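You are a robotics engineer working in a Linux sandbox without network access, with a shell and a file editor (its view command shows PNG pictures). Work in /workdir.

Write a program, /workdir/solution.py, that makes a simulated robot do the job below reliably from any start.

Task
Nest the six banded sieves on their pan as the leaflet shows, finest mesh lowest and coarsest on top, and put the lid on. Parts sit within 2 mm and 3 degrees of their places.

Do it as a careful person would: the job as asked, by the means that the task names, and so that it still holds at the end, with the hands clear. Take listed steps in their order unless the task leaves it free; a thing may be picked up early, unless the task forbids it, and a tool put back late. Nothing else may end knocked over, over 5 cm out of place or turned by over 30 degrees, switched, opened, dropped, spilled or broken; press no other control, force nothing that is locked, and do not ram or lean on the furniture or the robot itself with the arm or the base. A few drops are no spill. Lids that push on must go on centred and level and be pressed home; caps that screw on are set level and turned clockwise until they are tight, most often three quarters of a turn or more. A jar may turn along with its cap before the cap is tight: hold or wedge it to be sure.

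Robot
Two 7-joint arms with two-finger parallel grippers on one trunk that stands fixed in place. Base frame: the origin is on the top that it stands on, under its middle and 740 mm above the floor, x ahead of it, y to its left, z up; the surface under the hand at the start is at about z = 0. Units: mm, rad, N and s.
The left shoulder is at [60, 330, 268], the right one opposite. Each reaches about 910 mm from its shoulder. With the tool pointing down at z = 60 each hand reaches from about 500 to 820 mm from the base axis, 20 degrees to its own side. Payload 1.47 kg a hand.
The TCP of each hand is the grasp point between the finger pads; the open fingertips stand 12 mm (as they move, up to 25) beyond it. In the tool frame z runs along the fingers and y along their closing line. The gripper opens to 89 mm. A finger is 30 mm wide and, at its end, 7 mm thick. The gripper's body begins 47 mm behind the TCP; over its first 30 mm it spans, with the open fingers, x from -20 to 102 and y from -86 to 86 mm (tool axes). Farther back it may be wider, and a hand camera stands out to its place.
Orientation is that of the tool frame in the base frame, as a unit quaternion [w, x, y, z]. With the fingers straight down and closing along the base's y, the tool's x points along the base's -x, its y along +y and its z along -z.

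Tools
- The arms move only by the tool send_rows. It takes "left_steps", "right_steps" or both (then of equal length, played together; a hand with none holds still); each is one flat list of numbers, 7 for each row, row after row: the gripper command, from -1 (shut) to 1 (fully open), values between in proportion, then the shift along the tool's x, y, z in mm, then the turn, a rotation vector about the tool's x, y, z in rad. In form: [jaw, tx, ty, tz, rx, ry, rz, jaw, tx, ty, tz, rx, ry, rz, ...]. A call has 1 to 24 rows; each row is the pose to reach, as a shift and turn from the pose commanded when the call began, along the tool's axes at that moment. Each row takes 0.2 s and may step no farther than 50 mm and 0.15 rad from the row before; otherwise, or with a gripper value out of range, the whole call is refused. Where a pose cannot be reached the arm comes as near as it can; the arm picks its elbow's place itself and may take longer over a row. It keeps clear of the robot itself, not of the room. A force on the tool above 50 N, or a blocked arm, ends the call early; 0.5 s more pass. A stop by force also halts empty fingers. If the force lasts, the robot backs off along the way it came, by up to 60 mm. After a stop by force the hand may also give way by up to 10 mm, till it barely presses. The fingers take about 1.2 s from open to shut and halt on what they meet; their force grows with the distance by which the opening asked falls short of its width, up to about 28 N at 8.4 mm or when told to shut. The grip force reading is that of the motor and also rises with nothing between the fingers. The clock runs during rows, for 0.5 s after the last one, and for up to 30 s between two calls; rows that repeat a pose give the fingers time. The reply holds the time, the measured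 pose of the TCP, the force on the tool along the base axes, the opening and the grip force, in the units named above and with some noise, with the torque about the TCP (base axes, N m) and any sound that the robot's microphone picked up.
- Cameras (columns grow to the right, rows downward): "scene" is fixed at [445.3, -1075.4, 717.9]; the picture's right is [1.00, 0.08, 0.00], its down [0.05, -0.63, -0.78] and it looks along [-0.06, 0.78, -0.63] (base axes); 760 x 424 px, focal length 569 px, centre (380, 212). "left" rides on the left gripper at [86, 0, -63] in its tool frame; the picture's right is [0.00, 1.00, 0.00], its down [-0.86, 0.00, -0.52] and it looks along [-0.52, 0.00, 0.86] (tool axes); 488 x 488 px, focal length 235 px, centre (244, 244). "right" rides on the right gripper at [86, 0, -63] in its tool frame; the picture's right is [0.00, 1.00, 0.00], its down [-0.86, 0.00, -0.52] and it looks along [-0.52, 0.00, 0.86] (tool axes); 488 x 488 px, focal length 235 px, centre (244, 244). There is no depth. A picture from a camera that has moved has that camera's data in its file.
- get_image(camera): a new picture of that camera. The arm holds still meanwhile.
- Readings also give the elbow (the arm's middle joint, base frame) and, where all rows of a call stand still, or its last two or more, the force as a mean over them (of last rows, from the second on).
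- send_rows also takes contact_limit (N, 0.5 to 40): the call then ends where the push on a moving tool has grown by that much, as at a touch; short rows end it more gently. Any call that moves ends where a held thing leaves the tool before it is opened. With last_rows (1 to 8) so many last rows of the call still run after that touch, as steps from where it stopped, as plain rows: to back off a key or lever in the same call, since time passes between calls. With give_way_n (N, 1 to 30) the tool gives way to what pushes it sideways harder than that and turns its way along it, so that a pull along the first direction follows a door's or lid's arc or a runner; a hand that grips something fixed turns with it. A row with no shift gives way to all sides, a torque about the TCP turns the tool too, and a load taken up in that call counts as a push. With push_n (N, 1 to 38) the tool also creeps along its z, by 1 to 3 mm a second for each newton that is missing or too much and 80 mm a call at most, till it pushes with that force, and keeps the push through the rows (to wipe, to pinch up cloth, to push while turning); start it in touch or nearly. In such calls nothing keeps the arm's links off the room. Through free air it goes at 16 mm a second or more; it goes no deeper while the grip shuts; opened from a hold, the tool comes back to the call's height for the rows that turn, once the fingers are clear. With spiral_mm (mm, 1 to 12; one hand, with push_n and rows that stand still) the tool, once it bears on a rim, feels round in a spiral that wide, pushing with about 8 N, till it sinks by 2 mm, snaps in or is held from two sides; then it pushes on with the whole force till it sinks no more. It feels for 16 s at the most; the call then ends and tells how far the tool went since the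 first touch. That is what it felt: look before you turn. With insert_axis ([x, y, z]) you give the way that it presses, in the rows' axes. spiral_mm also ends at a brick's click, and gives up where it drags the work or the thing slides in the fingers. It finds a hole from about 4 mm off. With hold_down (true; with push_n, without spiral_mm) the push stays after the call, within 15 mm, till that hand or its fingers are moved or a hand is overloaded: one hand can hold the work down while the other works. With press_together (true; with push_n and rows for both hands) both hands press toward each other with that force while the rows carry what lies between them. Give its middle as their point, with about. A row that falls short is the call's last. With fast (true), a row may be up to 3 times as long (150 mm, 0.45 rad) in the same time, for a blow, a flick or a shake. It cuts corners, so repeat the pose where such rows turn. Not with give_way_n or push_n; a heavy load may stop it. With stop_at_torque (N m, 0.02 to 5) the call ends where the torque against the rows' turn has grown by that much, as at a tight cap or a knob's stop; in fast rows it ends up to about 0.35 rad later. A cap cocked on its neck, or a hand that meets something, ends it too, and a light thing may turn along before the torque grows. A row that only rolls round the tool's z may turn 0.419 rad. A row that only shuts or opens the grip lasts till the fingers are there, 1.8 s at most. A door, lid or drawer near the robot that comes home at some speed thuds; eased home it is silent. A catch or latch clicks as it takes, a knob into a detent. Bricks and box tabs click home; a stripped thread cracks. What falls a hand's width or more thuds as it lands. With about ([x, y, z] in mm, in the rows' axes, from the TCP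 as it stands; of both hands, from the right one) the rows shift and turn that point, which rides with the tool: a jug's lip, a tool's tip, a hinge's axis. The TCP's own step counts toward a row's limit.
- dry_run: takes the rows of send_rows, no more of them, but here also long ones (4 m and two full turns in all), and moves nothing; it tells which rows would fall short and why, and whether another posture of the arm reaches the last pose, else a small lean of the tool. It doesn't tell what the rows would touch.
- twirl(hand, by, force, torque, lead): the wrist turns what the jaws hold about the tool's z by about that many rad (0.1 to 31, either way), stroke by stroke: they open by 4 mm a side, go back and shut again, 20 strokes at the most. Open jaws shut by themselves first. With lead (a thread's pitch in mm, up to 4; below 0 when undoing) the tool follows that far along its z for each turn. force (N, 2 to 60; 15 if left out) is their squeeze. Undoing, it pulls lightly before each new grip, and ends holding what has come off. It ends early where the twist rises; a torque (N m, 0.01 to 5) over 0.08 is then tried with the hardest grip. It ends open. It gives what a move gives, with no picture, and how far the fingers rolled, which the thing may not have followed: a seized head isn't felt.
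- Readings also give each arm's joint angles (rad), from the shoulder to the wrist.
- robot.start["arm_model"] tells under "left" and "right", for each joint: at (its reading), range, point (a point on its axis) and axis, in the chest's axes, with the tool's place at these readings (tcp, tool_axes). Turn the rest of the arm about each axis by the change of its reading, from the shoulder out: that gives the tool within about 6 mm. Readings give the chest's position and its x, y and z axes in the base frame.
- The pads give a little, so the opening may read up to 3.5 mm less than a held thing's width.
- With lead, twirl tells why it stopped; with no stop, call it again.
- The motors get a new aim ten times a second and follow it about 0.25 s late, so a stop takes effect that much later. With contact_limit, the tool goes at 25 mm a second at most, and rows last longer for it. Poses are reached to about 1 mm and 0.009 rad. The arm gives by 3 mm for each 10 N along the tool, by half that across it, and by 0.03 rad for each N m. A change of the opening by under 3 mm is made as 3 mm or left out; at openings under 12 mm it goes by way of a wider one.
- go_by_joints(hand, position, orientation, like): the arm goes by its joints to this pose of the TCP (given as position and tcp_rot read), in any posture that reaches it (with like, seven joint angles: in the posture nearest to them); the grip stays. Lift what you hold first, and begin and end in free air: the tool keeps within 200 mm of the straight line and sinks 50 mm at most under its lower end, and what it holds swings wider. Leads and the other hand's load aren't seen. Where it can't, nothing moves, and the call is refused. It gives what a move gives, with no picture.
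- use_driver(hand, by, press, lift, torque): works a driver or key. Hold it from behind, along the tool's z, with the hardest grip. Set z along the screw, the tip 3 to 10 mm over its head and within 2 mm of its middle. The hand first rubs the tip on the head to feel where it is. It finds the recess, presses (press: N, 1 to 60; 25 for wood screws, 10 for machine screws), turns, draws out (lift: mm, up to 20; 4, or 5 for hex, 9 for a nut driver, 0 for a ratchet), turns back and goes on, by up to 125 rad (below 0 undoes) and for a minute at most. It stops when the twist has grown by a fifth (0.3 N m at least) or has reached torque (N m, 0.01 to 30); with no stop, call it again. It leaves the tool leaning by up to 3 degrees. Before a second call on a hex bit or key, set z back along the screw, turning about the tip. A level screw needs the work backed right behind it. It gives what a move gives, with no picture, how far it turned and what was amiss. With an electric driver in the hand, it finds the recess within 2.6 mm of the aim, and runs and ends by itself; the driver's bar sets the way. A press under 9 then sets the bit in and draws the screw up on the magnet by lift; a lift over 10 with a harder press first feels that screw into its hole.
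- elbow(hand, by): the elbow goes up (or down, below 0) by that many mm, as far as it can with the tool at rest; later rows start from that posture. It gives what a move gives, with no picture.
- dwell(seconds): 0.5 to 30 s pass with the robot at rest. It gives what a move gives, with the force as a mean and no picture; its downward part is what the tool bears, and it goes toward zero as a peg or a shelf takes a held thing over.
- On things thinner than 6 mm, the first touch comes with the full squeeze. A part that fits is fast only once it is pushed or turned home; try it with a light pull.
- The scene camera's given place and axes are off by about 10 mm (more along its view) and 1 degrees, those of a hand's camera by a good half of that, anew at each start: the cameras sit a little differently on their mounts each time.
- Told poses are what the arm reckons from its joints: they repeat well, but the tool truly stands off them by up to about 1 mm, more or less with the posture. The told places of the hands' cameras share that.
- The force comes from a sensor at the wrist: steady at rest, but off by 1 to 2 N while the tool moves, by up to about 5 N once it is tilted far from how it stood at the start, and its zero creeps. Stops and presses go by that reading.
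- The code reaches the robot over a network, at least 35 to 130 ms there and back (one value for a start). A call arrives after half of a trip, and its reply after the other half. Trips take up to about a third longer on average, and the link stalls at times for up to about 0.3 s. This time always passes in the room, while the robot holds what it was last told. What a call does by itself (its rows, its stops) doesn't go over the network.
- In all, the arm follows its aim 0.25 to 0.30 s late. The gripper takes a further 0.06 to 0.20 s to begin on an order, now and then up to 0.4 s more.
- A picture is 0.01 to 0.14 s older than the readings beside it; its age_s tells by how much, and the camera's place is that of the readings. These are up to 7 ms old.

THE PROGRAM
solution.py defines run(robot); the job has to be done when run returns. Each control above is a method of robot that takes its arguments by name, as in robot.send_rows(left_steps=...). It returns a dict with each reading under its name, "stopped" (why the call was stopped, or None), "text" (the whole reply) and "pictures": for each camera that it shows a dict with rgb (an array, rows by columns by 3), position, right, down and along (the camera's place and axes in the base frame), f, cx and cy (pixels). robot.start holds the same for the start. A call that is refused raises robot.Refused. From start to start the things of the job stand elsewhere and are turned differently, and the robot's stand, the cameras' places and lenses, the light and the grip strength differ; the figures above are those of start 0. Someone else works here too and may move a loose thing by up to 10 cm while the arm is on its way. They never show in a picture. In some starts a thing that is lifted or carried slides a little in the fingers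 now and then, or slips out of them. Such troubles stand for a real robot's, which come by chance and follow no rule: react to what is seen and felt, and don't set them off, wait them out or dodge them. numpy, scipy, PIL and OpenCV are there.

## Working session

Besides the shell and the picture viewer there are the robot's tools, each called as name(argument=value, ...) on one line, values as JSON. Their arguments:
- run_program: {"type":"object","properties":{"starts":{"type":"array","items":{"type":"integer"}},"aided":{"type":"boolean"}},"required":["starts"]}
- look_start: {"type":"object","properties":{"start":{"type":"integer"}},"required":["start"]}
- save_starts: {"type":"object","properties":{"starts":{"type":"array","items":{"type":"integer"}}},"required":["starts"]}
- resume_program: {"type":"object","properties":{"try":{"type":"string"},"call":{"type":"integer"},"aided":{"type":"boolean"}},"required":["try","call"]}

Start 0 reads:
time_s: 0.0
left_position: [388.8, -49.3, 331.4]
left_tcp_rot: [0.0, 0.0, 1.0, 0.0]
left_contact_force: [0.0, 0.0, 0.0]
left_torque: [0.0, 0.0, 0.0]
left_opening: 88.9
left_grip_force: 0.0
left_joint angles: [0.819, 0.079, 0.04, 1.651, -0.003, 1.412, -2.281]
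left_elbow: [109.9, 273.0, 556.0]
right_position: [388.2, -452.1, 326.8]
right_tcp_rot: [0.0, 0.0, 1.0, 0.0]
right_contact_force: [0.0, 0.0, 0.0]
right_torque: [0.0, 0.0, 0.0]
right_opening: 88.9
right_grip_force: 0.1
right_joint angles: [-1.025, -0.52, 0.513, 2.173, 0.248, 1.436, 2.538]
right_elbow: [27.1, -225.9, 544.9]
chest position: [-0.0, 0.1, 268.0]
chest axes: [[1.0, 0.0, 0.0], [0.0, 1.0, 0.0], [0.0, 0.0, 1.0]]
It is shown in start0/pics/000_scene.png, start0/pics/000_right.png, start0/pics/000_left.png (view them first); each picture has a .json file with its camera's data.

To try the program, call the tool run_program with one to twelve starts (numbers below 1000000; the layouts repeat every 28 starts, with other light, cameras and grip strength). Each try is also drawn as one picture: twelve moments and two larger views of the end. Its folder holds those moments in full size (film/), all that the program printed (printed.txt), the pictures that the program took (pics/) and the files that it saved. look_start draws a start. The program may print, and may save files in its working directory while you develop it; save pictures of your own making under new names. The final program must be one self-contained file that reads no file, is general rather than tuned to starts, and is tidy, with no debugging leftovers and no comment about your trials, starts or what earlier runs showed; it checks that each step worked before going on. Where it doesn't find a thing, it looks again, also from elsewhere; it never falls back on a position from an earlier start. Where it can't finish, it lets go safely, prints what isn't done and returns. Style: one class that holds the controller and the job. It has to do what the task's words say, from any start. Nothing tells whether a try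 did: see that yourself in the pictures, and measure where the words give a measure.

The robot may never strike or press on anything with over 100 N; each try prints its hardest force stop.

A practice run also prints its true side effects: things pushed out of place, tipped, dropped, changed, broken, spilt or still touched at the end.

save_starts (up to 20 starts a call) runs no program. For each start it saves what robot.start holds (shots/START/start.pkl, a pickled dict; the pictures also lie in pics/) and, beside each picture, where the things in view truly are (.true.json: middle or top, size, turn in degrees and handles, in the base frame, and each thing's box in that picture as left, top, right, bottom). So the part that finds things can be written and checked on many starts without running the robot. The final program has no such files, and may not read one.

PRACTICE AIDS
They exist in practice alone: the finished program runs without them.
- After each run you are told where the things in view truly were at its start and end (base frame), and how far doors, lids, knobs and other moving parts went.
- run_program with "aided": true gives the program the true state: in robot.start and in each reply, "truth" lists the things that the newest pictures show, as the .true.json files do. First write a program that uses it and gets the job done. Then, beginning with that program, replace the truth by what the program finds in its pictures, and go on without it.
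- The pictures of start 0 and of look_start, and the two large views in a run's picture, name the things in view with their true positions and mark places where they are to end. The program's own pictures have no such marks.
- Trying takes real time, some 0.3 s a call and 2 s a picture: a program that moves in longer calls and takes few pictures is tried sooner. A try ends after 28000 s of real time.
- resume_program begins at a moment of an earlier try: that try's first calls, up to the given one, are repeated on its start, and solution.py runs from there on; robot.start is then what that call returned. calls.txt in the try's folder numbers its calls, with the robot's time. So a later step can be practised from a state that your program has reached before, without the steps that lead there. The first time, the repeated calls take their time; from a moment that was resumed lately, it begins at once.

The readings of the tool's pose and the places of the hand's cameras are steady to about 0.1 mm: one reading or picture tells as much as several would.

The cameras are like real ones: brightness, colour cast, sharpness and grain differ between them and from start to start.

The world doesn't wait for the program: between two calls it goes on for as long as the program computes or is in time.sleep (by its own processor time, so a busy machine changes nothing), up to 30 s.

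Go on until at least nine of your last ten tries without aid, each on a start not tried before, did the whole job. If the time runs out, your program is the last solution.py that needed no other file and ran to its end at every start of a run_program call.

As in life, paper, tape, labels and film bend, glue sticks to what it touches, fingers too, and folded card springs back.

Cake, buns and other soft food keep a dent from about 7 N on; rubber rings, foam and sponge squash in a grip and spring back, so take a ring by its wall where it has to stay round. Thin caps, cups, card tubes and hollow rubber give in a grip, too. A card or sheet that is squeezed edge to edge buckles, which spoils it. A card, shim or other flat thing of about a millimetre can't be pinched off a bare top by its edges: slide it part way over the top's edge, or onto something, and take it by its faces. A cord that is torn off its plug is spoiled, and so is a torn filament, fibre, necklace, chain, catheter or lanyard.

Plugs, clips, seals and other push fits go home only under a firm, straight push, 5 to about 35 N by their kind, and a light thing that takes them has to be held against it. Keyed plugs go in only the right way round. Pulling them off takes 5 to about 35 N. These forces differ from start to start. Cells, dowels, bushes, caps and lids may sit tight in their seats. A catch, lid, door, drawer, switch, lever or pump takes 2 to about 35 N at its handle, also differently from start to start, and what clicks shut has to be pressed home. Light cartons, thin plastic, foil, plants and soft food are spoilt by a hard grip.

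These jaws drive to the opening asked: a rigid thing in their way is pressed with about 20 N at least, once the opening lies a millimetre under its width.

```bash
cd /workdir; ls -laR . | head -50; cat start0/pics/*.json; nproc; free -g; python3 -V; pip list 2>/dev/null
```

```text
.:
total 16
drwxr-xr-x  4 agent agent 4096 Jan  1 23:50 .
drwxr-xr-x 22 root  root  4096 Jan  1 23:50 ..
drwxr-xr-x  2 agent agent 4096 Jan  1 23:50 pics
drwxr-xr-x  3 agent agent 4096 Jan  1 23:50 start0

./pics:
total 8
drwxr-xr-x 2 agent agent 4096 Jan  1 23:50 .
drwxr-xr-x 4 agent agent 4096 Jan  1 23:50 ..

./start0:
total 12
drwxr-xr-x 3 agent agent 4096 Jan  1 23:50 .
drwxr-xr-x 4 agent agent 4096 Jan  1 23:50 ..
drwxr-xr-x 2 agent agent 4096 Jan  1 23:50 pics

./start0/pics:
total 1148
drwxr-xr-x 2 agent agent   4096 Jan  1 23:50 .
drwxr-xr-x 3 agent agent   4096 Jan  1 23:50 ..
-rw-r--r-- 1 agent agent    194 Jan  1  1970 000_left.json
-rw-r--r-- 1 agent agent 346153 Jan  1  1970 000_left.png
-rw-r--r-- 1 agent agent    195 Jan  1  1970 000_right.json
-rw-r--r-- 1 agent agent 367530 Jan  1  1970 000_right.png
-rw-r--r-- 1 agent agent    195 Jan  1  1970 000_scene.json
-rw-r--r-- 1 agent agent 435179 Jan  1  1970 000_scene.png
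{"position": [302.1, -49.3, 394.4], "right": [-0.0011, 1.0, -0.0008], "down": [0.8563, 0.0014, 0.5166], "along": [0.5166, -0.0001, -0.8563], "f": 235.3, "cx": 244.0, "cy": 244.0, "age_s": 0.111}{"position": [302.0, -453.3, 389.4], "right": [-0.0014, 1.0, -0.0014], "down": [0.8562, 0.0019, 0.5167], "along": [0.5167, -0.0004, -0.8562], "f": 235.3, "cx": 244.0, "cy": 244.0, "age_s": 0.104}{"position": [445.3, -1075.4, 717.9], "right": [0.9971, 0.0756, 0.0], "down": [0.0474, -0.626, -0.7784], "along": [-0.0588, 0.7761, -0.6278], "f": 568.7, "cx": 380.0, "cy": 212.0, "age_s": 0.117}2
               total        used        free      shared  buff/cache   available
Mem:               3           0           3           0           0           3
Swap:              0           0           0
Python 3.13.15
```

View /workdir/start0/pics/000_scene.png

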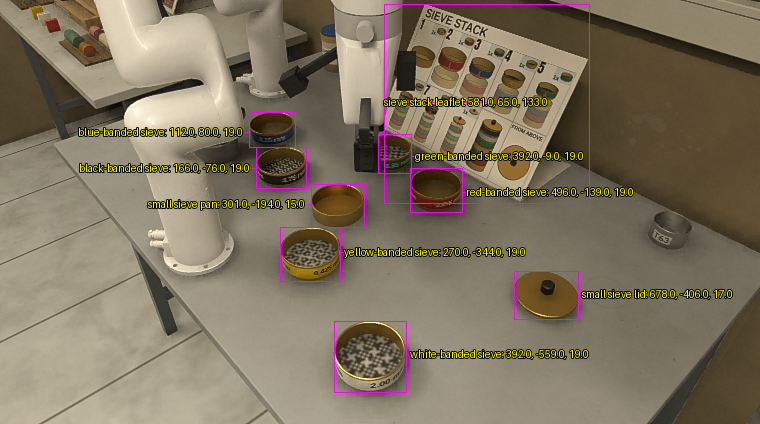

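View /workdir/start0/pics/000_right.png

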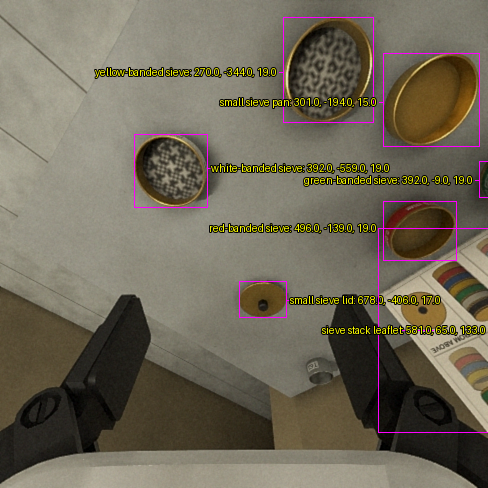

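View /workdir/start0/pics/000_left.png

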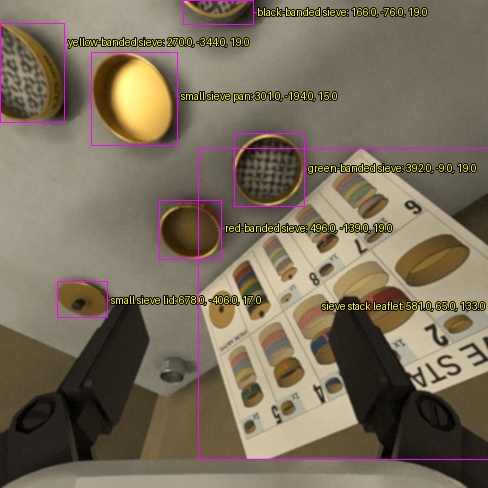

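save_starts(starts=[0,1,2,3,4,5,6,7,8,9,10,11,12,13])

```text
shots/0: start.pkl, pics/000_scene.true.json, pics/000_right.true.json, pics/000_left.true.json
shots/1: start.pkl, pics/000_scene.true.json, pics/000_right.true.json, pics/000_left.true.json
shots/2: start.pkl, pics/000_scene.true.json, pics/000_right.true.json, pics/000_left.true.json
shots/3: start.pkl, pics/000_scene.true.json, pics/000_right.true.json, pics/000_left.true.json
shots/4: start.pkl, pics/000_scene.true.json, pics/000_right.true.json, pics/000_left.true.json
shots/5: start.pkl, pics/000_scene.true.json, pics/000_right.true.json, pics/000_left.true.json
shots/6: start.pkl, pics/000_scene.true.json, pics/000_right.true.json, pics/000_left.true.json
shots/7: start.pkl, pics/000_scene.true.json, pics/000_right.true.json, pics/000_left.true.json
start 8: the simulator could not run this start; take another
shots/9: start.pkl, pics/000_scene.true.json, pics/000_right.true.json, pics/000_left.true.json
shots/10: start.pkl, pics/000_scene.true.json, pics/000_right.true.json, pics/000_left.true.json
shots/11: start.pkl, pics/000_scene.true.json, pics/000_right.true.json, pics/000_left.true.json
shots/12: start.pkl, pics/000_scene.true.json, pics/000_right.true.json, pics/000_left.true.json
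shots/13: start.pkl, pics/000_scene.true.json, pics/000_right.true.json, pics/000_left.true.json
```

```bash
cd /workdir; python3 -c "
import numpy, scipy, cv2, PIL
print(numpy.__version__, scipy.__version__, cv2.__version__, PIL.__version__)
"; python3 -c "import matplotlib; print(matplotlib.__version__)"; python3 -c "import numba"; python3 -c "import sklearn"; which gcc
```

```text
2.3.5 1.16.1 4.12.0 12.3.0Traceback (most recent call last):
  File "<string>", line 1, in <module>
    import matplotlib; print(matplotlib.__version__)
    ^^^^^^^^^^^^^^^^^
ModuleNotFoundError: No module named 'matplotlib'
Traceback (most recent call last):
  File "<string>", line 1, in <module>
    import numba
ModuleNotFoundError: No module named 'numba'
Traceback (most recent call last):
  File "<string>", line 1, in <module>
    import sklearn
ModuleNotFoundError: No module named 'sklearn'
which: no gcc in (/usr/local/sbin:/usr/local/bin:/usr/sbin:/usr/bin:/sbin:/bin)
```

```bash
cd /workdir; ls shots/0 shots/0/pics; cat shots/0/pics/000_scene.true.json; echo; python3 -c "
import pickle
s=pickle.load(open('shots/0/start.pkl','rb'))
for k,v in s.items():
    if k=='pictures':
        for c,p in v.items(): print(c,{a:(b if a!='rgb' else b.shape) for a,b in p.items()})
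    else: print(k,v)
"
```

```text
shots/0:
pics
start.pkl

shots/0/pics:
000_left.json
000_left.png
000_left.true.json
000_right.json
000_right.png
000_right.true.json
000_scene.json
000_scene.png
000_scene.true.json
{"time_s": 0.0, "things": [{"name": "red-banded sieve", "centre": [496.0, -139.0, 19.0], "size": [105.0, 105.0, 38.0], "yaw": -85.0, "tilt": 0, "foot_top_z": [0.0, 38.0], "box": [410, 168, 462, 212]}, {"name": "blue-banded sieve", "centre": [112.0, 80.0, 19.0], "size": [105.0, 105.0, 38.0], "yaw": 132.0, "tilt": 0, "foot_top_z": [0.0, 38.0], "box": [249, 112, 295, 147]}, {"name": "yellow-banded sieve", "centre": [270.0, -344.0, 19.0], "size": [105.0, 105.0, 38.0], "yaw": 49.0, "tilt": 0, "foot_top_z": [0.0, 38.0], "box": [280, 227, 340, 281]}, {"name": "green-banded sieve", "centre": [392.0, -9.0, 19.0], "size": [105.0, 105.0, 38.0], "yaw": 32.0, "tilt": 0, "foot_top_z": [0.0, 38.0], "box": [378, 134, 411, 173]}, {"name": "white-banded sieve", "centre": [392.0, -559.0, 19.0], "size": [105.0, 105.0, 38.0], "yaw": 40.0, "tilt": 0, "foot_top_z": [0.0, 38.0], "box": [334, 321, 406, 392]}, {"name": "black-banded sieve", "centre": [166.0, -76.0, 19.0], "size": [105.0, 105.0, 38.0], "yaw": -73.0, "tilt": 0, "foot_top_z": [0.0, 38.0], "box": [256, 147, 306, 188]}, {"name": "small sieve lid", "centre": [678.0, -406.0, 17.0], "size": [105.0, 105.0, 33.0], "yaw": 113.0, "tilt": 0, "foot_top_z": [0.0, 33.0], "box": [514, 271, 578, 319]}, {"name": "sieve stack leaflet", "centre": [581.0, 65.0, 133.0], "size": [420.0, 193.0, 265.0], "yaw": -43.0, "tilt": 0, "foot_top_z": [0.0, 265.0], "box": [384, 4, 589, 203]}, {"name": "small sieve pan", "centre": [301.0, -194.0, 15.0], "size": [105.0, 105.0, 30.0], "yaw": -45.0, "tilt": 0, "foot_top_z": [0.0, 30.0], "box": [311, 184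, 364, 227]}]}
stopped None
text time_s: 0.0
left_position: [388.8, -49.3, 331.4]
left_tcp_rot: [0.0, 0.0, 1.0, 0.0]
left_contact_force: [0.0, 0.0, 0.0]
left_torque: [0.0, 0.0, 0.0]
left_opening: 88.9
left_grip_force: 0.0
left_joint angles: [0.819, 0.079, 0.04, 1.651, -0.003, 1.412, -2.281]
left_elbow: [109.9, 273.0, 556.0]
right_position: [388.2, -452.1, 326.8]
right_tcp_rot: [0.0, 0.0, 1.0, 0.0]
right_contact_force: [0.0, 0.0, 0.0]
right_torque: [0.0, 0.0, 0.0]
right_opening: 88.9
right_grip_force: 0.1
right_joint angles: [-1.025, -0.52, 0.513, 2.173, 0.248, 1.436, 2.538]
right_elbow: [27.1, -225.9, 544.9]
chest position: [-0.0, 0.1, 268.0]
chest axes: [[1.0, 0.0, 0.0], [0.0, 1.0, 0.0], [0.0, 0.0, 1.0]]
time_s 0.0
left_position [388.8, -49.3, 331.4]
left_tcp_rot [0.0, 0.0, 1.0, 0.0]
left_contact_force [0.0, 0.0, 0.0]
left_torque [0.0, 0.0, 0.0]
left_opening 88.9
left_grip_force 0.0
left_joint angles [0.819, 0.079, 0.04, 1.651, -0.003, 1.412, -2.281]
left_elbow [109.9, 273.0, 556.0]
right_position [388.2, -452.1, 326.8]
right_tcp_rot [0.0, 0.0, 1.0, 0.0]
right_contact_force [0.0, 0.0, 0.0]
right_torque [0.0, 0.0, 0.0]
right_opening 88.9
right_grip_force 0.1
right_joint angles [-1.025, -0.52, 0.513, 2.173, 0.248, 1.436, 2.538]
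right_elbow [27.1, -225.9, 544.9]
chest position [-0.0, 0.1, 268.0]
chest axes [[1.0, 0.0, 0.0], [0.0, 1.0, 0.0], [0.0, 0.0, 1.0]]
scene {'position': array([  445.3, -1075.4,   717.9]), 'right': array([0.9971, 0.0756, 0.    ]), 'down': array([ 0.0474, -0.626 , -0.7784]), 'along': array([-0.0588,  0.7761, -0.6278]), 'f': 568.7, 'cx': 380.0, 'cy': 212.0, 'age_s': 0.117, 'rgb': (424, 760, 3)}
right {'position': array([ 302. , -453.3,  389.4]), 'right': array([-0.0014,  1.    , -0.0014]), 'down': array([0.8562, 0.0019, 0.5167]), 'along': array([ 5.167e-01, -4.000e-04, -8.562e-01]), 'f': 235.3, 'cx': 244.0, 'cy': 244.0, 'age_s': 0.104, 'rgb': (488, 488, 3)}
left {'position': array([302.1, -49.3, 394.4]), 'right': array([-1.1e-03,  1.0e+00, -8.0e-04]), 'down': array([0.8563, 0.0014, 0.5166]), 'along': array([ 5.166e-01, -1.000e-04, -8.563e-01]), 'f': 235.3, 'cx': 244.0, 'cy': 244.0, 'age_s': 0.111, 'rgb': (488, 488, 3)}
arm_model {'left': {'at': [0.81856, 0.07906, 0.04084, 1.65108, -0.00367, 1.41145, -2.28167], 'range': [[-3.05433, 3.05433], [-2.02458, 2.05949], [-3.05433, 3.05433], [-0.05236, 3.15905], [-3.05433, 3.05433], [-1.65806, 3.10669], [-3.05433, 3.05433]], 'point': [[60.0, 330.0, 0.0], [60.0, 330.0, 0.0], [75.8, 313.1, 292.1], [110.0, 273.5, 288.0], [338.9, 8.1, 310.2], [338.9, 8.1, 310.2], [388.5, -49.5, 213.2]], 'axis': [[0.0, 0.0, -1.0], [0.7302, 0.6833, 0.0], [-0.054, 0.0577, -0.9969], [0.7573, 0.653, -0.0032], [-0.6444, 0.7481, 0.1587], [0.7577, 0.6526, 0.0004], [-0.0003, -0.0002, 1.0]], 'slides': [False, False, False, False, False, False, False], 'tcp': [388.6, -49.4, 63.4], 'tool_axes': [[-1.0, -0.0001, -0.0003], [-0.0001, 1.0, 0.0002], [0.0003, 0.0002, -1.0]]}, 'right': {'at': [-1.02521, -0.52028, 0.51365, 2.17241, 0.24853, 1.43606, 2.53719], 'range': [[-3.05433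, 3.05433], [-2.02458, 2.05949], [-3.05433, 3.05433], [-0.05236, 3.15905], [-3.05433, 3.05433], [-1.65806, 3.10669], [-3.05433, 3.05433]], 'point': [[60.0, -330.0, 0.0], [60.0, -330.0, 0.0], [-15.6, -205.5, 254.3], [27.1, -226.0, 277.0], [325.6, -408.8, 305.5], [325.6, -408.8, 305.5], [388.1, -452.0, 208.5]], 'axis': [[0.0, 0.0, 1.0], [0.8548, 0.5189, 0.0], [-0.2579, 0.4249, 0.8677], [0.5232, 0.8165, -0.2443], [0.8156, -0.5628, -0.1341], [0.5679, 0.8231, -0.0005], [-0.0001, -0.0005, -1.0]], 'slides': [False, False, False, False, False, False, False], 'tcp': [388.1, -452.1, 58.7], 'tool_axes': [[-1.0, -0.0004, 0.0001], [-0.0004, 1.0, -0.0005], [-0.0001, -0.0005, -1.0]]}}
```

```bash
cd /workdir; python3 -c "
import pickle,json,numpy as np,cv2
ims=[]
for i in [0,1,2,3,4,5,6,7,9,10,11,12,13]:
    s=pickle.load(open(f'shots/{i}/start.pkl','rb'))
    print(i,s['left_position'],s['right_position'],s['pictures']['scene']['position'],s['pictures']['scene']['f'],s['arm_model']['left']['point'][0],s['chest position'])
    th={}
    for c in ['scene','left','right']:
        for t in json.load(open(f'shots/{i}/pics/000_{c}.true.json'))['things']: th[t['name']]=t
    for n,t in sorted(th.items()): print('   ',n,t['centre'],t['size'],t['yaw'])
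    ims.append(s['pictures']['scene']['rgb'][...,::-1])
cv2.imwrite('m1.png',np.vstack([np.hstack(ims[0:2]),np.hstack(ims[2:4]),np.hstack(ims[4:6])]))
cv2.imwrite('m2.png',np.vstack([np.hstack(ims[6:8]),np.hstack(ims[8:10]),np.hstack(ims[10:12])]))
"
```

```text
0 [388.8, -49.3, 331.4] [388.2, -452.1, 326.8] [  445.3 -1075.4   717.9] 568.7 [60.0, 330.0, 0.0] [-0.0, 0.1, 268.0]
    black-banded sieve [166.0, -76.0, 19.0] [105.0, 105.0, 38.0] -73.0
    blue-banded sieve [112.0, 80.0, 19.0] [105.0, 105.0, 38.0] 132.0
    green-banded sieve [392.0, -9.0, 19.0] [105.0, 105.0, 38.0] 32.0
    red-banded sieve [496.0, -139.0, 19.0] [105.0, 105.0, 38.0] -85.0
    sieve stack leaflet [581.0, 65.0, 133.0] [420.0, 193.0, 265.0] -43.0
    small sieve lid [678.0, -406.0, 17.0] [105.0, 105.0, 33.0] 113.0
    small sieve pan [301.0, -194.0, 15.0] [105.0, 105.0, 30.0] -45.0
    white-banded sieve [392.0, -559.0, 19.0] [105.0, 105.0, 38.0] 40.0
    yellow-banded sieve [270.0, -344.0, 19.0] [105.0, 105.0, 38.0] 49.0
1 [462.2, -6.2, 319.6] [68.6, -729.9, 257.1] [-217.7 -437.4 1425.5] 582.5 [60.0, 330.0, 0.0] [-0.2, -0.1, 268.1]
    black-banded sieve [74.0, -175.0, 19.0] [105.0, 105.0, 38.0] -168.0
    blue-banded sieve [116.0, 133.0, 19.0] [105.0, 105.0, 38.0] -174.0
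    green-banded sieve [326.0, -37.0, 19.0] [105.0, 105.0, 38.0] 96.0
    red-banded sieve [344.0, -417.0, 19.0] [105.0, 105.0, 38.0] 69.0
    sealed sample jar [660.0, 220.0, 57.0] [80.0, 80.0, 114.0] -70.0
    sieve stack leaflet [589.0, -161.0, 133.0] [420.0, 193.0, 265.0] -96.0
    small sieve lid [358.0, -666.0, 17.0] [105.0, 105.0, 33.0] 141.0
    white-banded sieve [172.0, -535.0, 19.0] [105.0, 105.0, 38.0] -142.0
    yellow-banded sieve [375.0, -243.0, 19.0] [105.0, 105.0, 38.0] 129.0
2 [461.0, -46.1, 243.1] [401.6, -505.2, 347.8] [  615.8 -1264.4   981.9] 582.5 [60.0, 330.0, 0.0] [0.2, 0.0, 268.1]
    black-banded sieve [207.0, 32.0, 19.0] [105.0, 105.0, 38.0] 27.0
    blue-banded sieve [116.0, -106.0, 19.0] [105.0, 105.0, 38.0] -70.0
    green-banded sieve [327.0, -49.0, 19.0] [105.0, 105.0, 38.0] -136.0
    red-banded sieve [496.0, -224.0, 19.0] [105.0, 105.0, 38.0] 81.0
    sieve stack leaflet [565.0, 50.0, 133.0] [420.0, 193.0, 265.0] -49.0
    small sieve lid [731.0, -296.0, 17.0] [105.0, 105.0, 33.0] 68.0
    small sieve pan [301.0, -194.0, 15.0] [105.0, 105.0, 30.0] -45.0
    white-banded sieve [514.0, -523.0, 19.0] [105.0, 105.0, 38.0] -121.0
    yellow-banded sieve [323.0, -375.0, 19.0] [105.0, 105.0, 38.0] -142.0
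3 [459.9, -53.7, 254.6] [433.5, -330.4, 254.6] [-8.7080e+02  1.0000e-01  1.0556e+03] 582.5 [60.0, 330.0, 0.0] [0.1, 0.0, 268.2]
    black-banded sieve [277.0, 60.0, 19.0] [105.0, 105.0, 38.0] 7.0
    blue-banded sieve [-140.0, 190.0, 19.0] [105.0, 105.0, 38.0] -132.0
    green-banded sieve [148.0, 214.0, 19.0] [105.0, 105.0, 38.0] 62.0
    moisture tin [792.0, -99.0, 19.0] [66.0, 66.0, 38.0] -45.0
    red-banded sieve [402.0, -50.0, 19.0] [105.0, 105.0, 38.0] -28.0
    sieve stack leaflet [418.0, 204.0, 133.0] [420.0, 193.0, 265.0] -44.0
    small sieve lid [560.0, -131.0, 17.0] [105.0, 105.0, 33.0] -151.0
    small sieve pan [159.0, -53.0, 15.0] [105.0, 105.0, 30.0] -45.0
    white-banded sieve [334.0, -384.0, 19.0] [105.0, 105.0, 38.0] -89.0
    yellow-banded sieve [280.0, -204.0, 19.0] [105.0, 105.0, 38.0] 86.0
4 [389.8, -34.2, 317.8] [68.1, -730.3, 306.7] [-362.9 -895.4  650.3] 582.5 [60.0, 330.0, 0.0] [0.2, 0.0, 268.1]
    black-banded sieve [349.0, -29.0, 19.0] [105.0, 105.0, 38.0] -53.0
    blue-banded sieve [154.0, 114.0, 19.0] [105.0, 105.0, 38.0] -59.0
    green-banded sieve [333.0, 162.0, 19.0] [105.0, 105.0, 38.0] -99.0
    red-banded sieve [378.0, -380.0, 19.0] [105.0, 105.0, 38.0] 45.0
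    sieve stack leaflet [576.0, -281.0, 133.0] [420.0, 193.0, 265.0] -92.0
    small sieve lid [388.0, -666.0, 17.0] [105.0, 105.0, 33.0] 87.0
    small sieve pan [225.0, -200.0, 15.0] [105.0, 105.0, 30.0] -90.0
    white-banded sieve [194.0, -524.0, 19.0] [105.0, 105.0, 38.0] 32.0
    yellow-banded sieve [211.0, -352.0, 19.0] [105.0, 105.0, 38.0] 84.0
5 [458.3, -63.5, 251.0] [186.0, -709.8, 275.0] [ -51.2 -284.5 1072.1] 582.5 [60.0, 330.0, 0.0] [0.0, 0.1, 267.9]
    black-banded sieve [214.0, 116.0, 19.0] [105.0, 105.0, 38.0] -113.0
    blue-banded sieve [405.0, -28.0, 19.0] [105.0, 105.0, 38.0] -173.0
    green-banded sieve [370.0, 163.0, 19.0] [105.0, 105.0, 38.0] -148.0
    red-banded sieve [428.0, -296.0, 19.0] [105.0, 105.0, 38.0] 101.0
    sieve stack leaflet [614.0, 12.0, 133.0] [420.0, 193.0, 265.0] -92.0
    small sieve lid [376.0, -449.0, 17.0] [105.0, 105.0, 33.0] -118.0
    small sieve pan [275.0, -50.0, 15.0] [105.0, 105.0, 30.0] -90.0
    white-banded sieve [235.0, -361.0, 19.0] [105.0, 105.0, 38.0] -91.0
    yellow-banded sieve [290.0, -180.0, 19.0] [105.0, 105.0, 38.0] -91.0
6 [455.2, -83.8, 274.0] [359.7, -489.6, 347.1] [-257.8 -195.6 1396.7] 582.5 [60.0, 330.0, 0.0] [0.1, -0.2, 268.2]
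    black-banded sieve [404.0, 34.0, 19.0] [105.0, 105.0, 38.0] 99.0
    blue-banded sieve [383.0, 172.0, 19.0] [105.0, 105.0, 38.0] -178.0
    green-banded sieve [161.0, 49.0, 19.0] [105.0, 105.0, 38.0] 142.0
    red-banded sieve [418.0, -245.0, 19.0] [105.0, 105.0, 38.0] -27.0
    sieve stack leaflet [634.0, -120.0, 133.0] [420.0, 193.0, 265.0] -83.0
    small sieve lid [415.0, -505.0, 17.0] [105.0, 105.0, 33.0] 123.0
    small sieve pan [275.0, -150.0, 15.0] [105.0, 105.0, 30.0] -90.0
    white-banded sieve [191.0, -447.0, 19.0] [105.0, 105.0, 38.0] -41.0
    yellow-banded sieve [117.0, -161.0, 19.0] [105.0, 105.0, 38.0] -168.0
7 [389.2, -38.8, 284.4] [68.7, -730.2, 320.6] [  50.  -504.1 1106.9] 396.0 [60.0, 330.0, 0.0] [0.1, 0.1, 267.9]
    black-banded sieve [210.0, -79.0, 19.0] [105.0, 105.0, 38.0] 132.0
    blue-banded sieve [322.0, 113.0, 19.0] [105.0, 105.0, 38.0] -165.0
    green-banded sieve [537.0, 6.0, 19.0] [105.0, 105.0, 38.0] -79.0
    red-banded sieve [240.0, -418.0, 19.0] [105.0, 105.0, 38.0] -129.0
    sealed sample jar [710.0, 170.0, 57.0] [80.0, 80.0, 114.0] -70.0
    sieve stack leaflet [640.0, -315.0, 133.0] [420.0, 193.0, 265.0] -93.0
    small sieve lid [383.0, -683.0, 17.0] [105.0, 105.0, 33.0] 63.0
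    small sieve pan [275.0, -250.0, 15.0] [105.0, 105.0, 30.0] -90.0
    white-banded sieve [151.0, -622.0, 19.0] [105.0, 105.0, 38.0] 71.0
    yellow-banded sieve [426.0, -182.0, 19.0] [105.0, 105.0, 38.0] 116.0
9 [462.5, -3.8, 291.8] [425.7, -478.9, 297.8] [-1067.    245.6  1131.2] 582.5 [60.0, 330.0, 0.0] [-0.1, 0.1, 268.0]
    black-banded sieve [53.0, -133.0, 19.0] [105.0, 105.0, 38.0] -47.0
    blue-banded sieve [32.0, 168.0, 19.0] [105.0, 105.0, 38.0] -36.0
    green-banded sieve [170.0, 42.0, 19.0] [105.0, 105.0, 38.0] 165.0
    red-banded sieve [340.0, -35.0, 19.0] [105.0, 105.0, 38.0] 52.0
    sieve stack leaflet [541.0, 111.0, 133.0] [420.0, 193.0, 265.0] -44.0
    small sieve lid [463.0, -116.0, 17.0] [105.0, 105.0, 33.0] -37.0
    small sieve pan [230.0, -124.0, 15.0] [105.0, 105.0, 30.0] -45.0
    white-banded sieve [286.0, -402.0, 19.0] [105.0, 105.0, 38.0] -141.0
    yellow-banded sieve [312.0, -223.0, 19.0] [105.0, 105.0, 38.0] -45.0
10 [462.4, -16.7, 279.6] [325.6, -469.2, 279.5] [-223.5  322.2  837.6] 504.2 [60.0, 330.0, 0.0] [-0.1, 0.0, 268.0]
    black-banded sieve [275.0, -105.0, 19.0] [105.0, 105.0, 38.0] -100.0
    blue-banded sieve [290.0, 83.0, 19.0] [105.0, 105.0, 38.0] 171.0
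    green-banded sieve [434.0, -123.0, 19.0] [105.0, 105.0, 38.0] -93.0
    red-banded sieve [436.0, -354.0, 19.0] [105.0, 105.0, 38.0] 176.0
    sealed sample jar [690.0, 280.0, 57.0] [80.0, 80.0, 114.0] -90.0
    sieve stack leaflet [620.0, -251.0, 133.0] [420.0, 193.0, 265.0] -89.0
    small sieve lid [552.0, -563.0, 17.0] [105.0, 105.0, 33.0] 54.0
    small sieve pan [275.0, -250.0, 15.0] [105.0, 105.0, 30.0] -90.0
    white-banded sieve [145.0, -574.0, 19.0] [105.0, 105.0, 38.0] -179.0
    yellow-banded sieve [291.0, -409.0, 19.0] [105.0, 105.0, 38.0] -83.0
11 [507.6, -18.1, 305.5] [399.3, -501.4, 319.5] [  869.3 -1285.9   795.6] 582.5 [60.0, 330.0, 0.0] [0.1, -0.1, 267.9]
    black-banded sieve [143.0, -198.0, 19.0] [105.0, 105.0, 38.0] 52.0
    blue-banded sieve [-31.0, -183.0, 19.0] [105.0, 105.0, 38.0] 45.0
    green-banded sieve [142.0, 58.0, 19.0] [105.0, 105.0, 38.0] 51.0
    red-banded sieve [374.0, -126.0, 19.0] [105.0, 105.0, 38.0] -169.0
    sieve stack leaflet [548.0, -3.0, 133.0] [420.0, 193.0, 265.0] -44.0
    small sieve lid [639.0, -422.0, 17.0] [105.0, 105.0, 33.0] 17.0
    small sieve pan [301.0, -265.0, 15.0] [105.0, 105.0, 30.0] -45.0
    white-banded sieve [297.0, -535.0, 19.0] [105.0, 105.0, 38.0] 11.0
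    yellow-banded sieve [485.0, -354.0, 19.0] [105.0, 105.0, 38.0] 43.0
12 [530.9, -5.1, 253.7] [342.0, -445.2, 260.6] [ -94.1    4.9 1065.2] 574.1 [60.0, 330.0, 0.0] [-0.1, 0.1, 268.1]
    black-banded sieve [423.0, 8.0, 19.0] [105.0, 105.0, 38.0] 29.0
    blue-banded sieve [337.0, 376.0, 19.0] [105.0, 105.0, 38.0] 14.0
    green-banded sieve [439.0, 205.0, 19.0] [105.0, 105.0, 38.0] -126.0
    moisture tin [690.0, -430.0, 19.0] [66.0, 66.0, 38.0] -90.0
    red-banded sieve [434.0, -156.0, 19.0] [105.0, 105.0, 38.0] -84.0
    sieve stack leaflet [633.0, 97.0, 133.0] [420.0, 193.0, 265.0] -90.0
    small sieve lid [397.0, -347.0, 17.0] [105.0, 105.0, 33.0] -136.0
    small sieve pan [275.0, 50.0, 15.0] [105.0, 105.0, 30.0] -90.0
    white-banded sieve [191.0, -237.0, 19.0] [105.0, 105.0, 38.0] 104.0
    yellow-banded sieve [234.0, -95.0, 19.0] [105.0, 105.0, 38.0] 84.0
13 [454.4, -88.1, 248.1] [68.3, -730.3, 270.7] [-77.4 205.1 829. ] 378.8 [60.0, 330.0, 0.0] [-0.1, -0.2, 268.0]
    black-banded sieve [409.0, -155.0, 19.0] [105.0, 105.0, 38.0] 101.0
    blue-banded sieve [127.0, 3.0, 19.0] [105.0, 105.0, 38.0] 170.0
    green-banded sieve [338.0, -4.0, 19.0] [105.0, 105.0, 38.0] -165.0
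    red-banded sieve [421.0, -382.0, 19.0] [105.0, 105.0, 38.0] -25.0
    sealed sample jar [710.0, 170.0, 57.0] [80.0, 80.0, 114.0] -70.0
    sieve stack leaflet [634.0, -150.0, 133.0] [420.0, 193.0, 265.0] -95.0
    small sieve lid [534.0, -557.0, 17.0] [105.0, 105.0, 33.0] -50.0
    small sieve pan [275.0, -250.0, 15.0] [105.0, 105.0, 30.0] -90.0
    white-banded sieve [209.0, -552.0, 19.0] [105.0, 105.0, 38.0] -108.0
    yellow-banded sieve [256.0, -404.0, 19.0] [105.0, 105.0, 38.0] -76.0
```

View /workdir/m1.png

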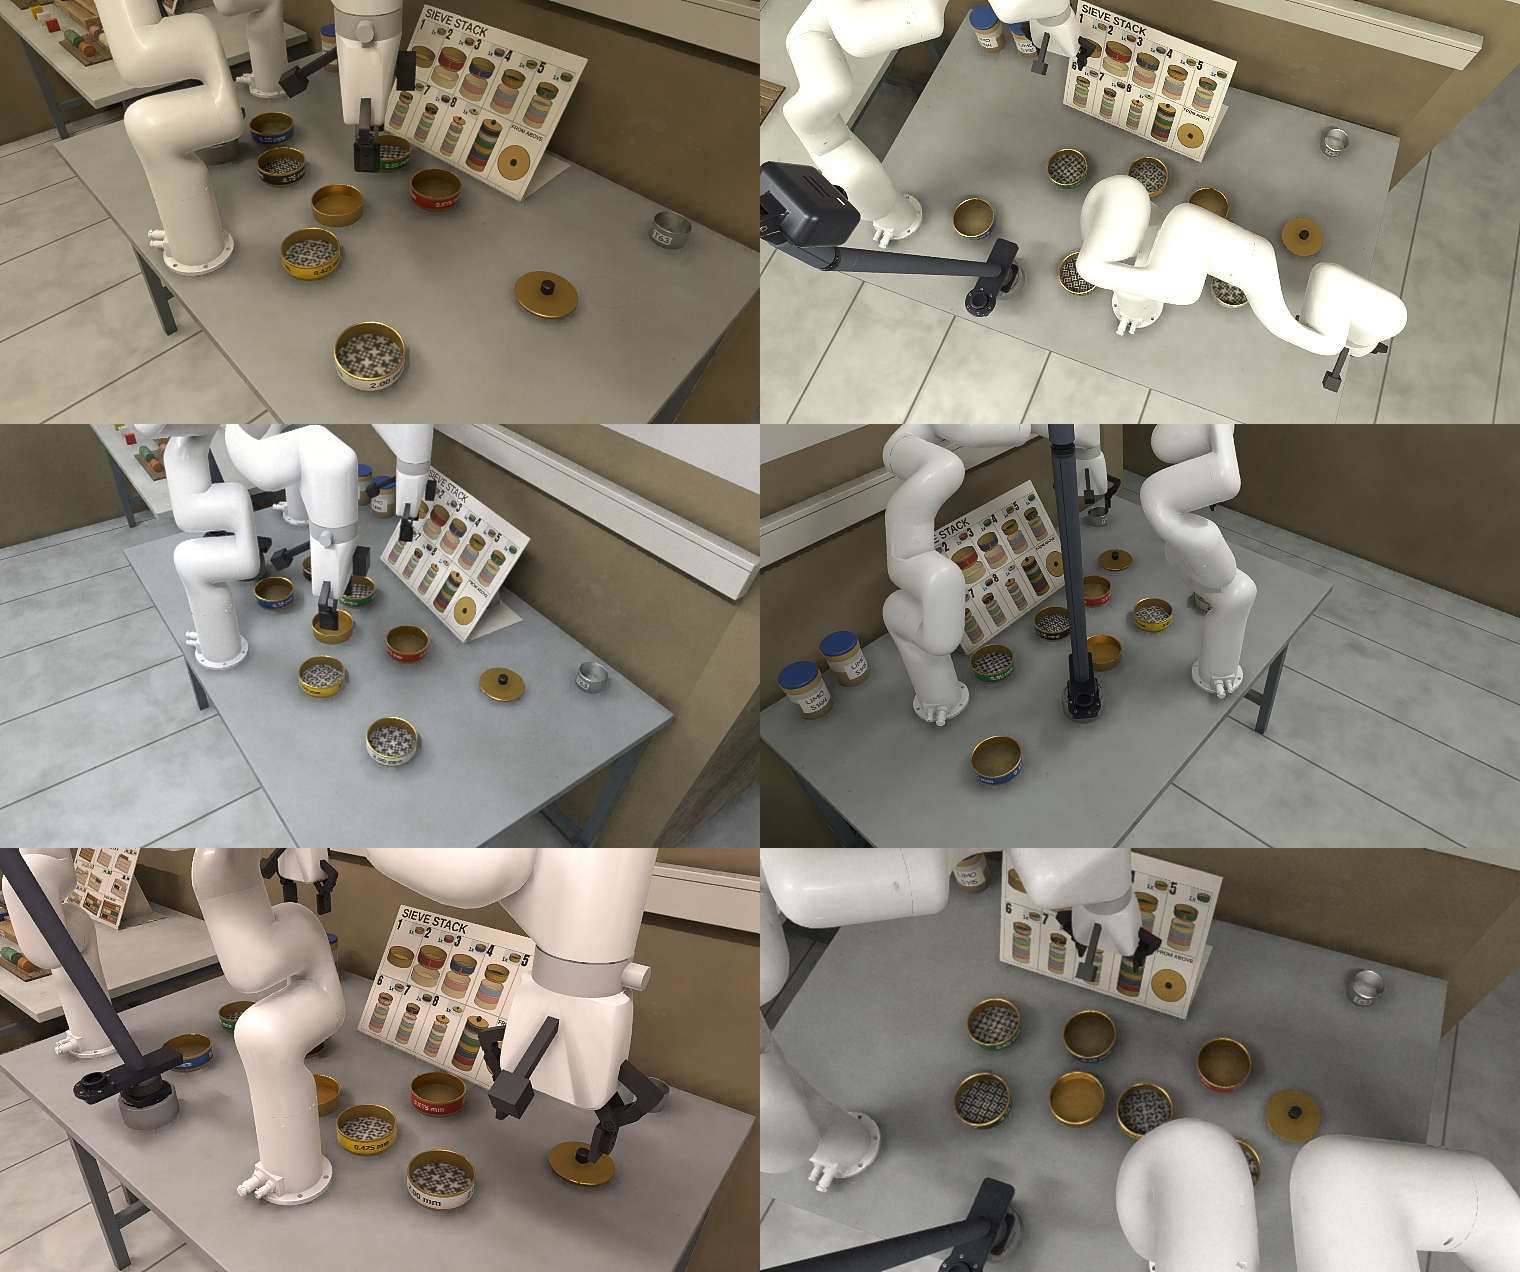

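View /workdir/m2.png

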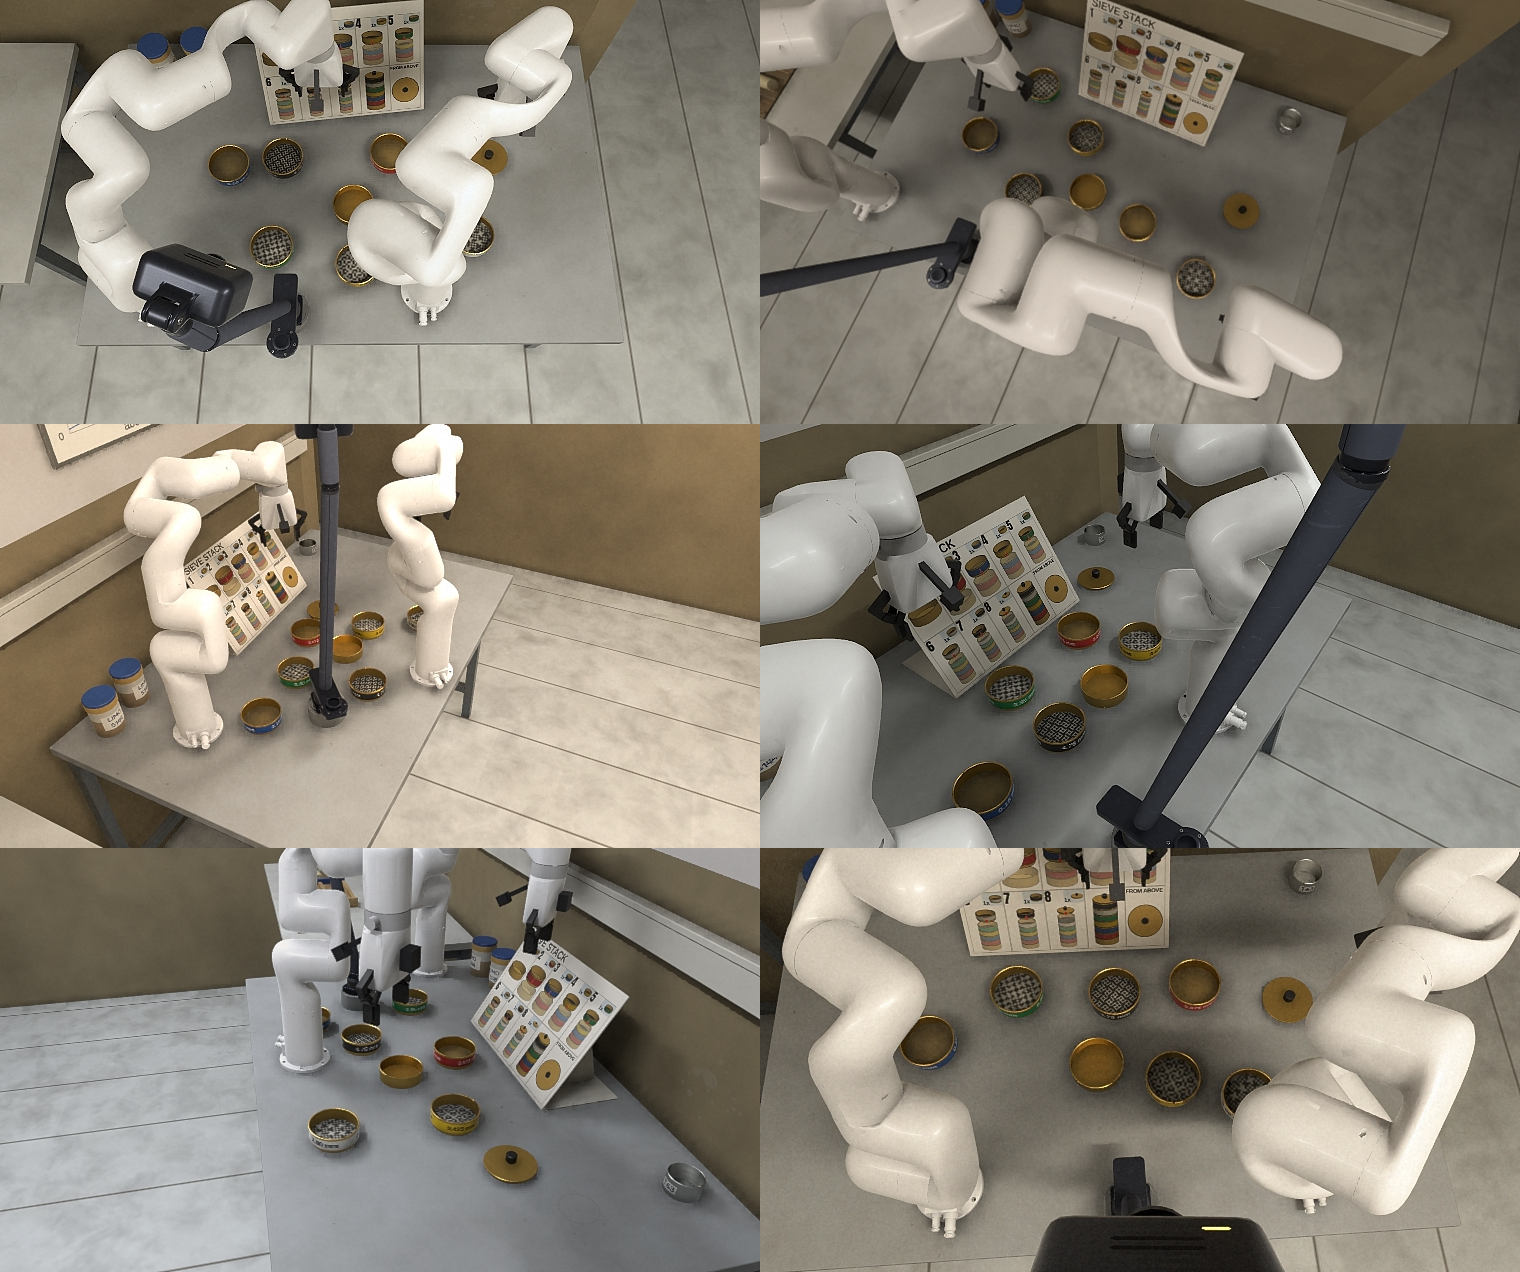

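```bash
cd /workdir; python3 -c "
import pickle,json,numpy as np,cv2
ims=[]
for i,b in [(0,(380,0,600,210)),(1,(290,0,490,170)),(7,(310,0,490,150)),(4,(350,50,570,260))]:
    s=pickle.load(open(f'shots/{i}/start.pkl','rb'))
    im=s['pictures']['scene']['rgb'][...,::-1][b[1]:b[3],b[0]:b[2]]
    ims.append(cv2.resize(im,(800,760),interpolation=cv2.INTER_CUBIC))
cv2.imwrite('m1.png',np.vstack([np.hstack(ims[0:2]),np.hstack(ims[2:4])]))
ims=[]
for i in [1,2,3,4,5,6]:
    s=pickle.load(open(f'shots/{i}/start.pkl','rb'))
    ims+= [s['pictures'][c]['rgb'][...,::-1] for c in ['left','right']]
cv2.imwrite('m2.png',np.vstack([np.hstack(ims[0:4]),np.hstack(ims[4:8]),np.hstack(ims[8:12])]))
"
```

```text
(no output)
```

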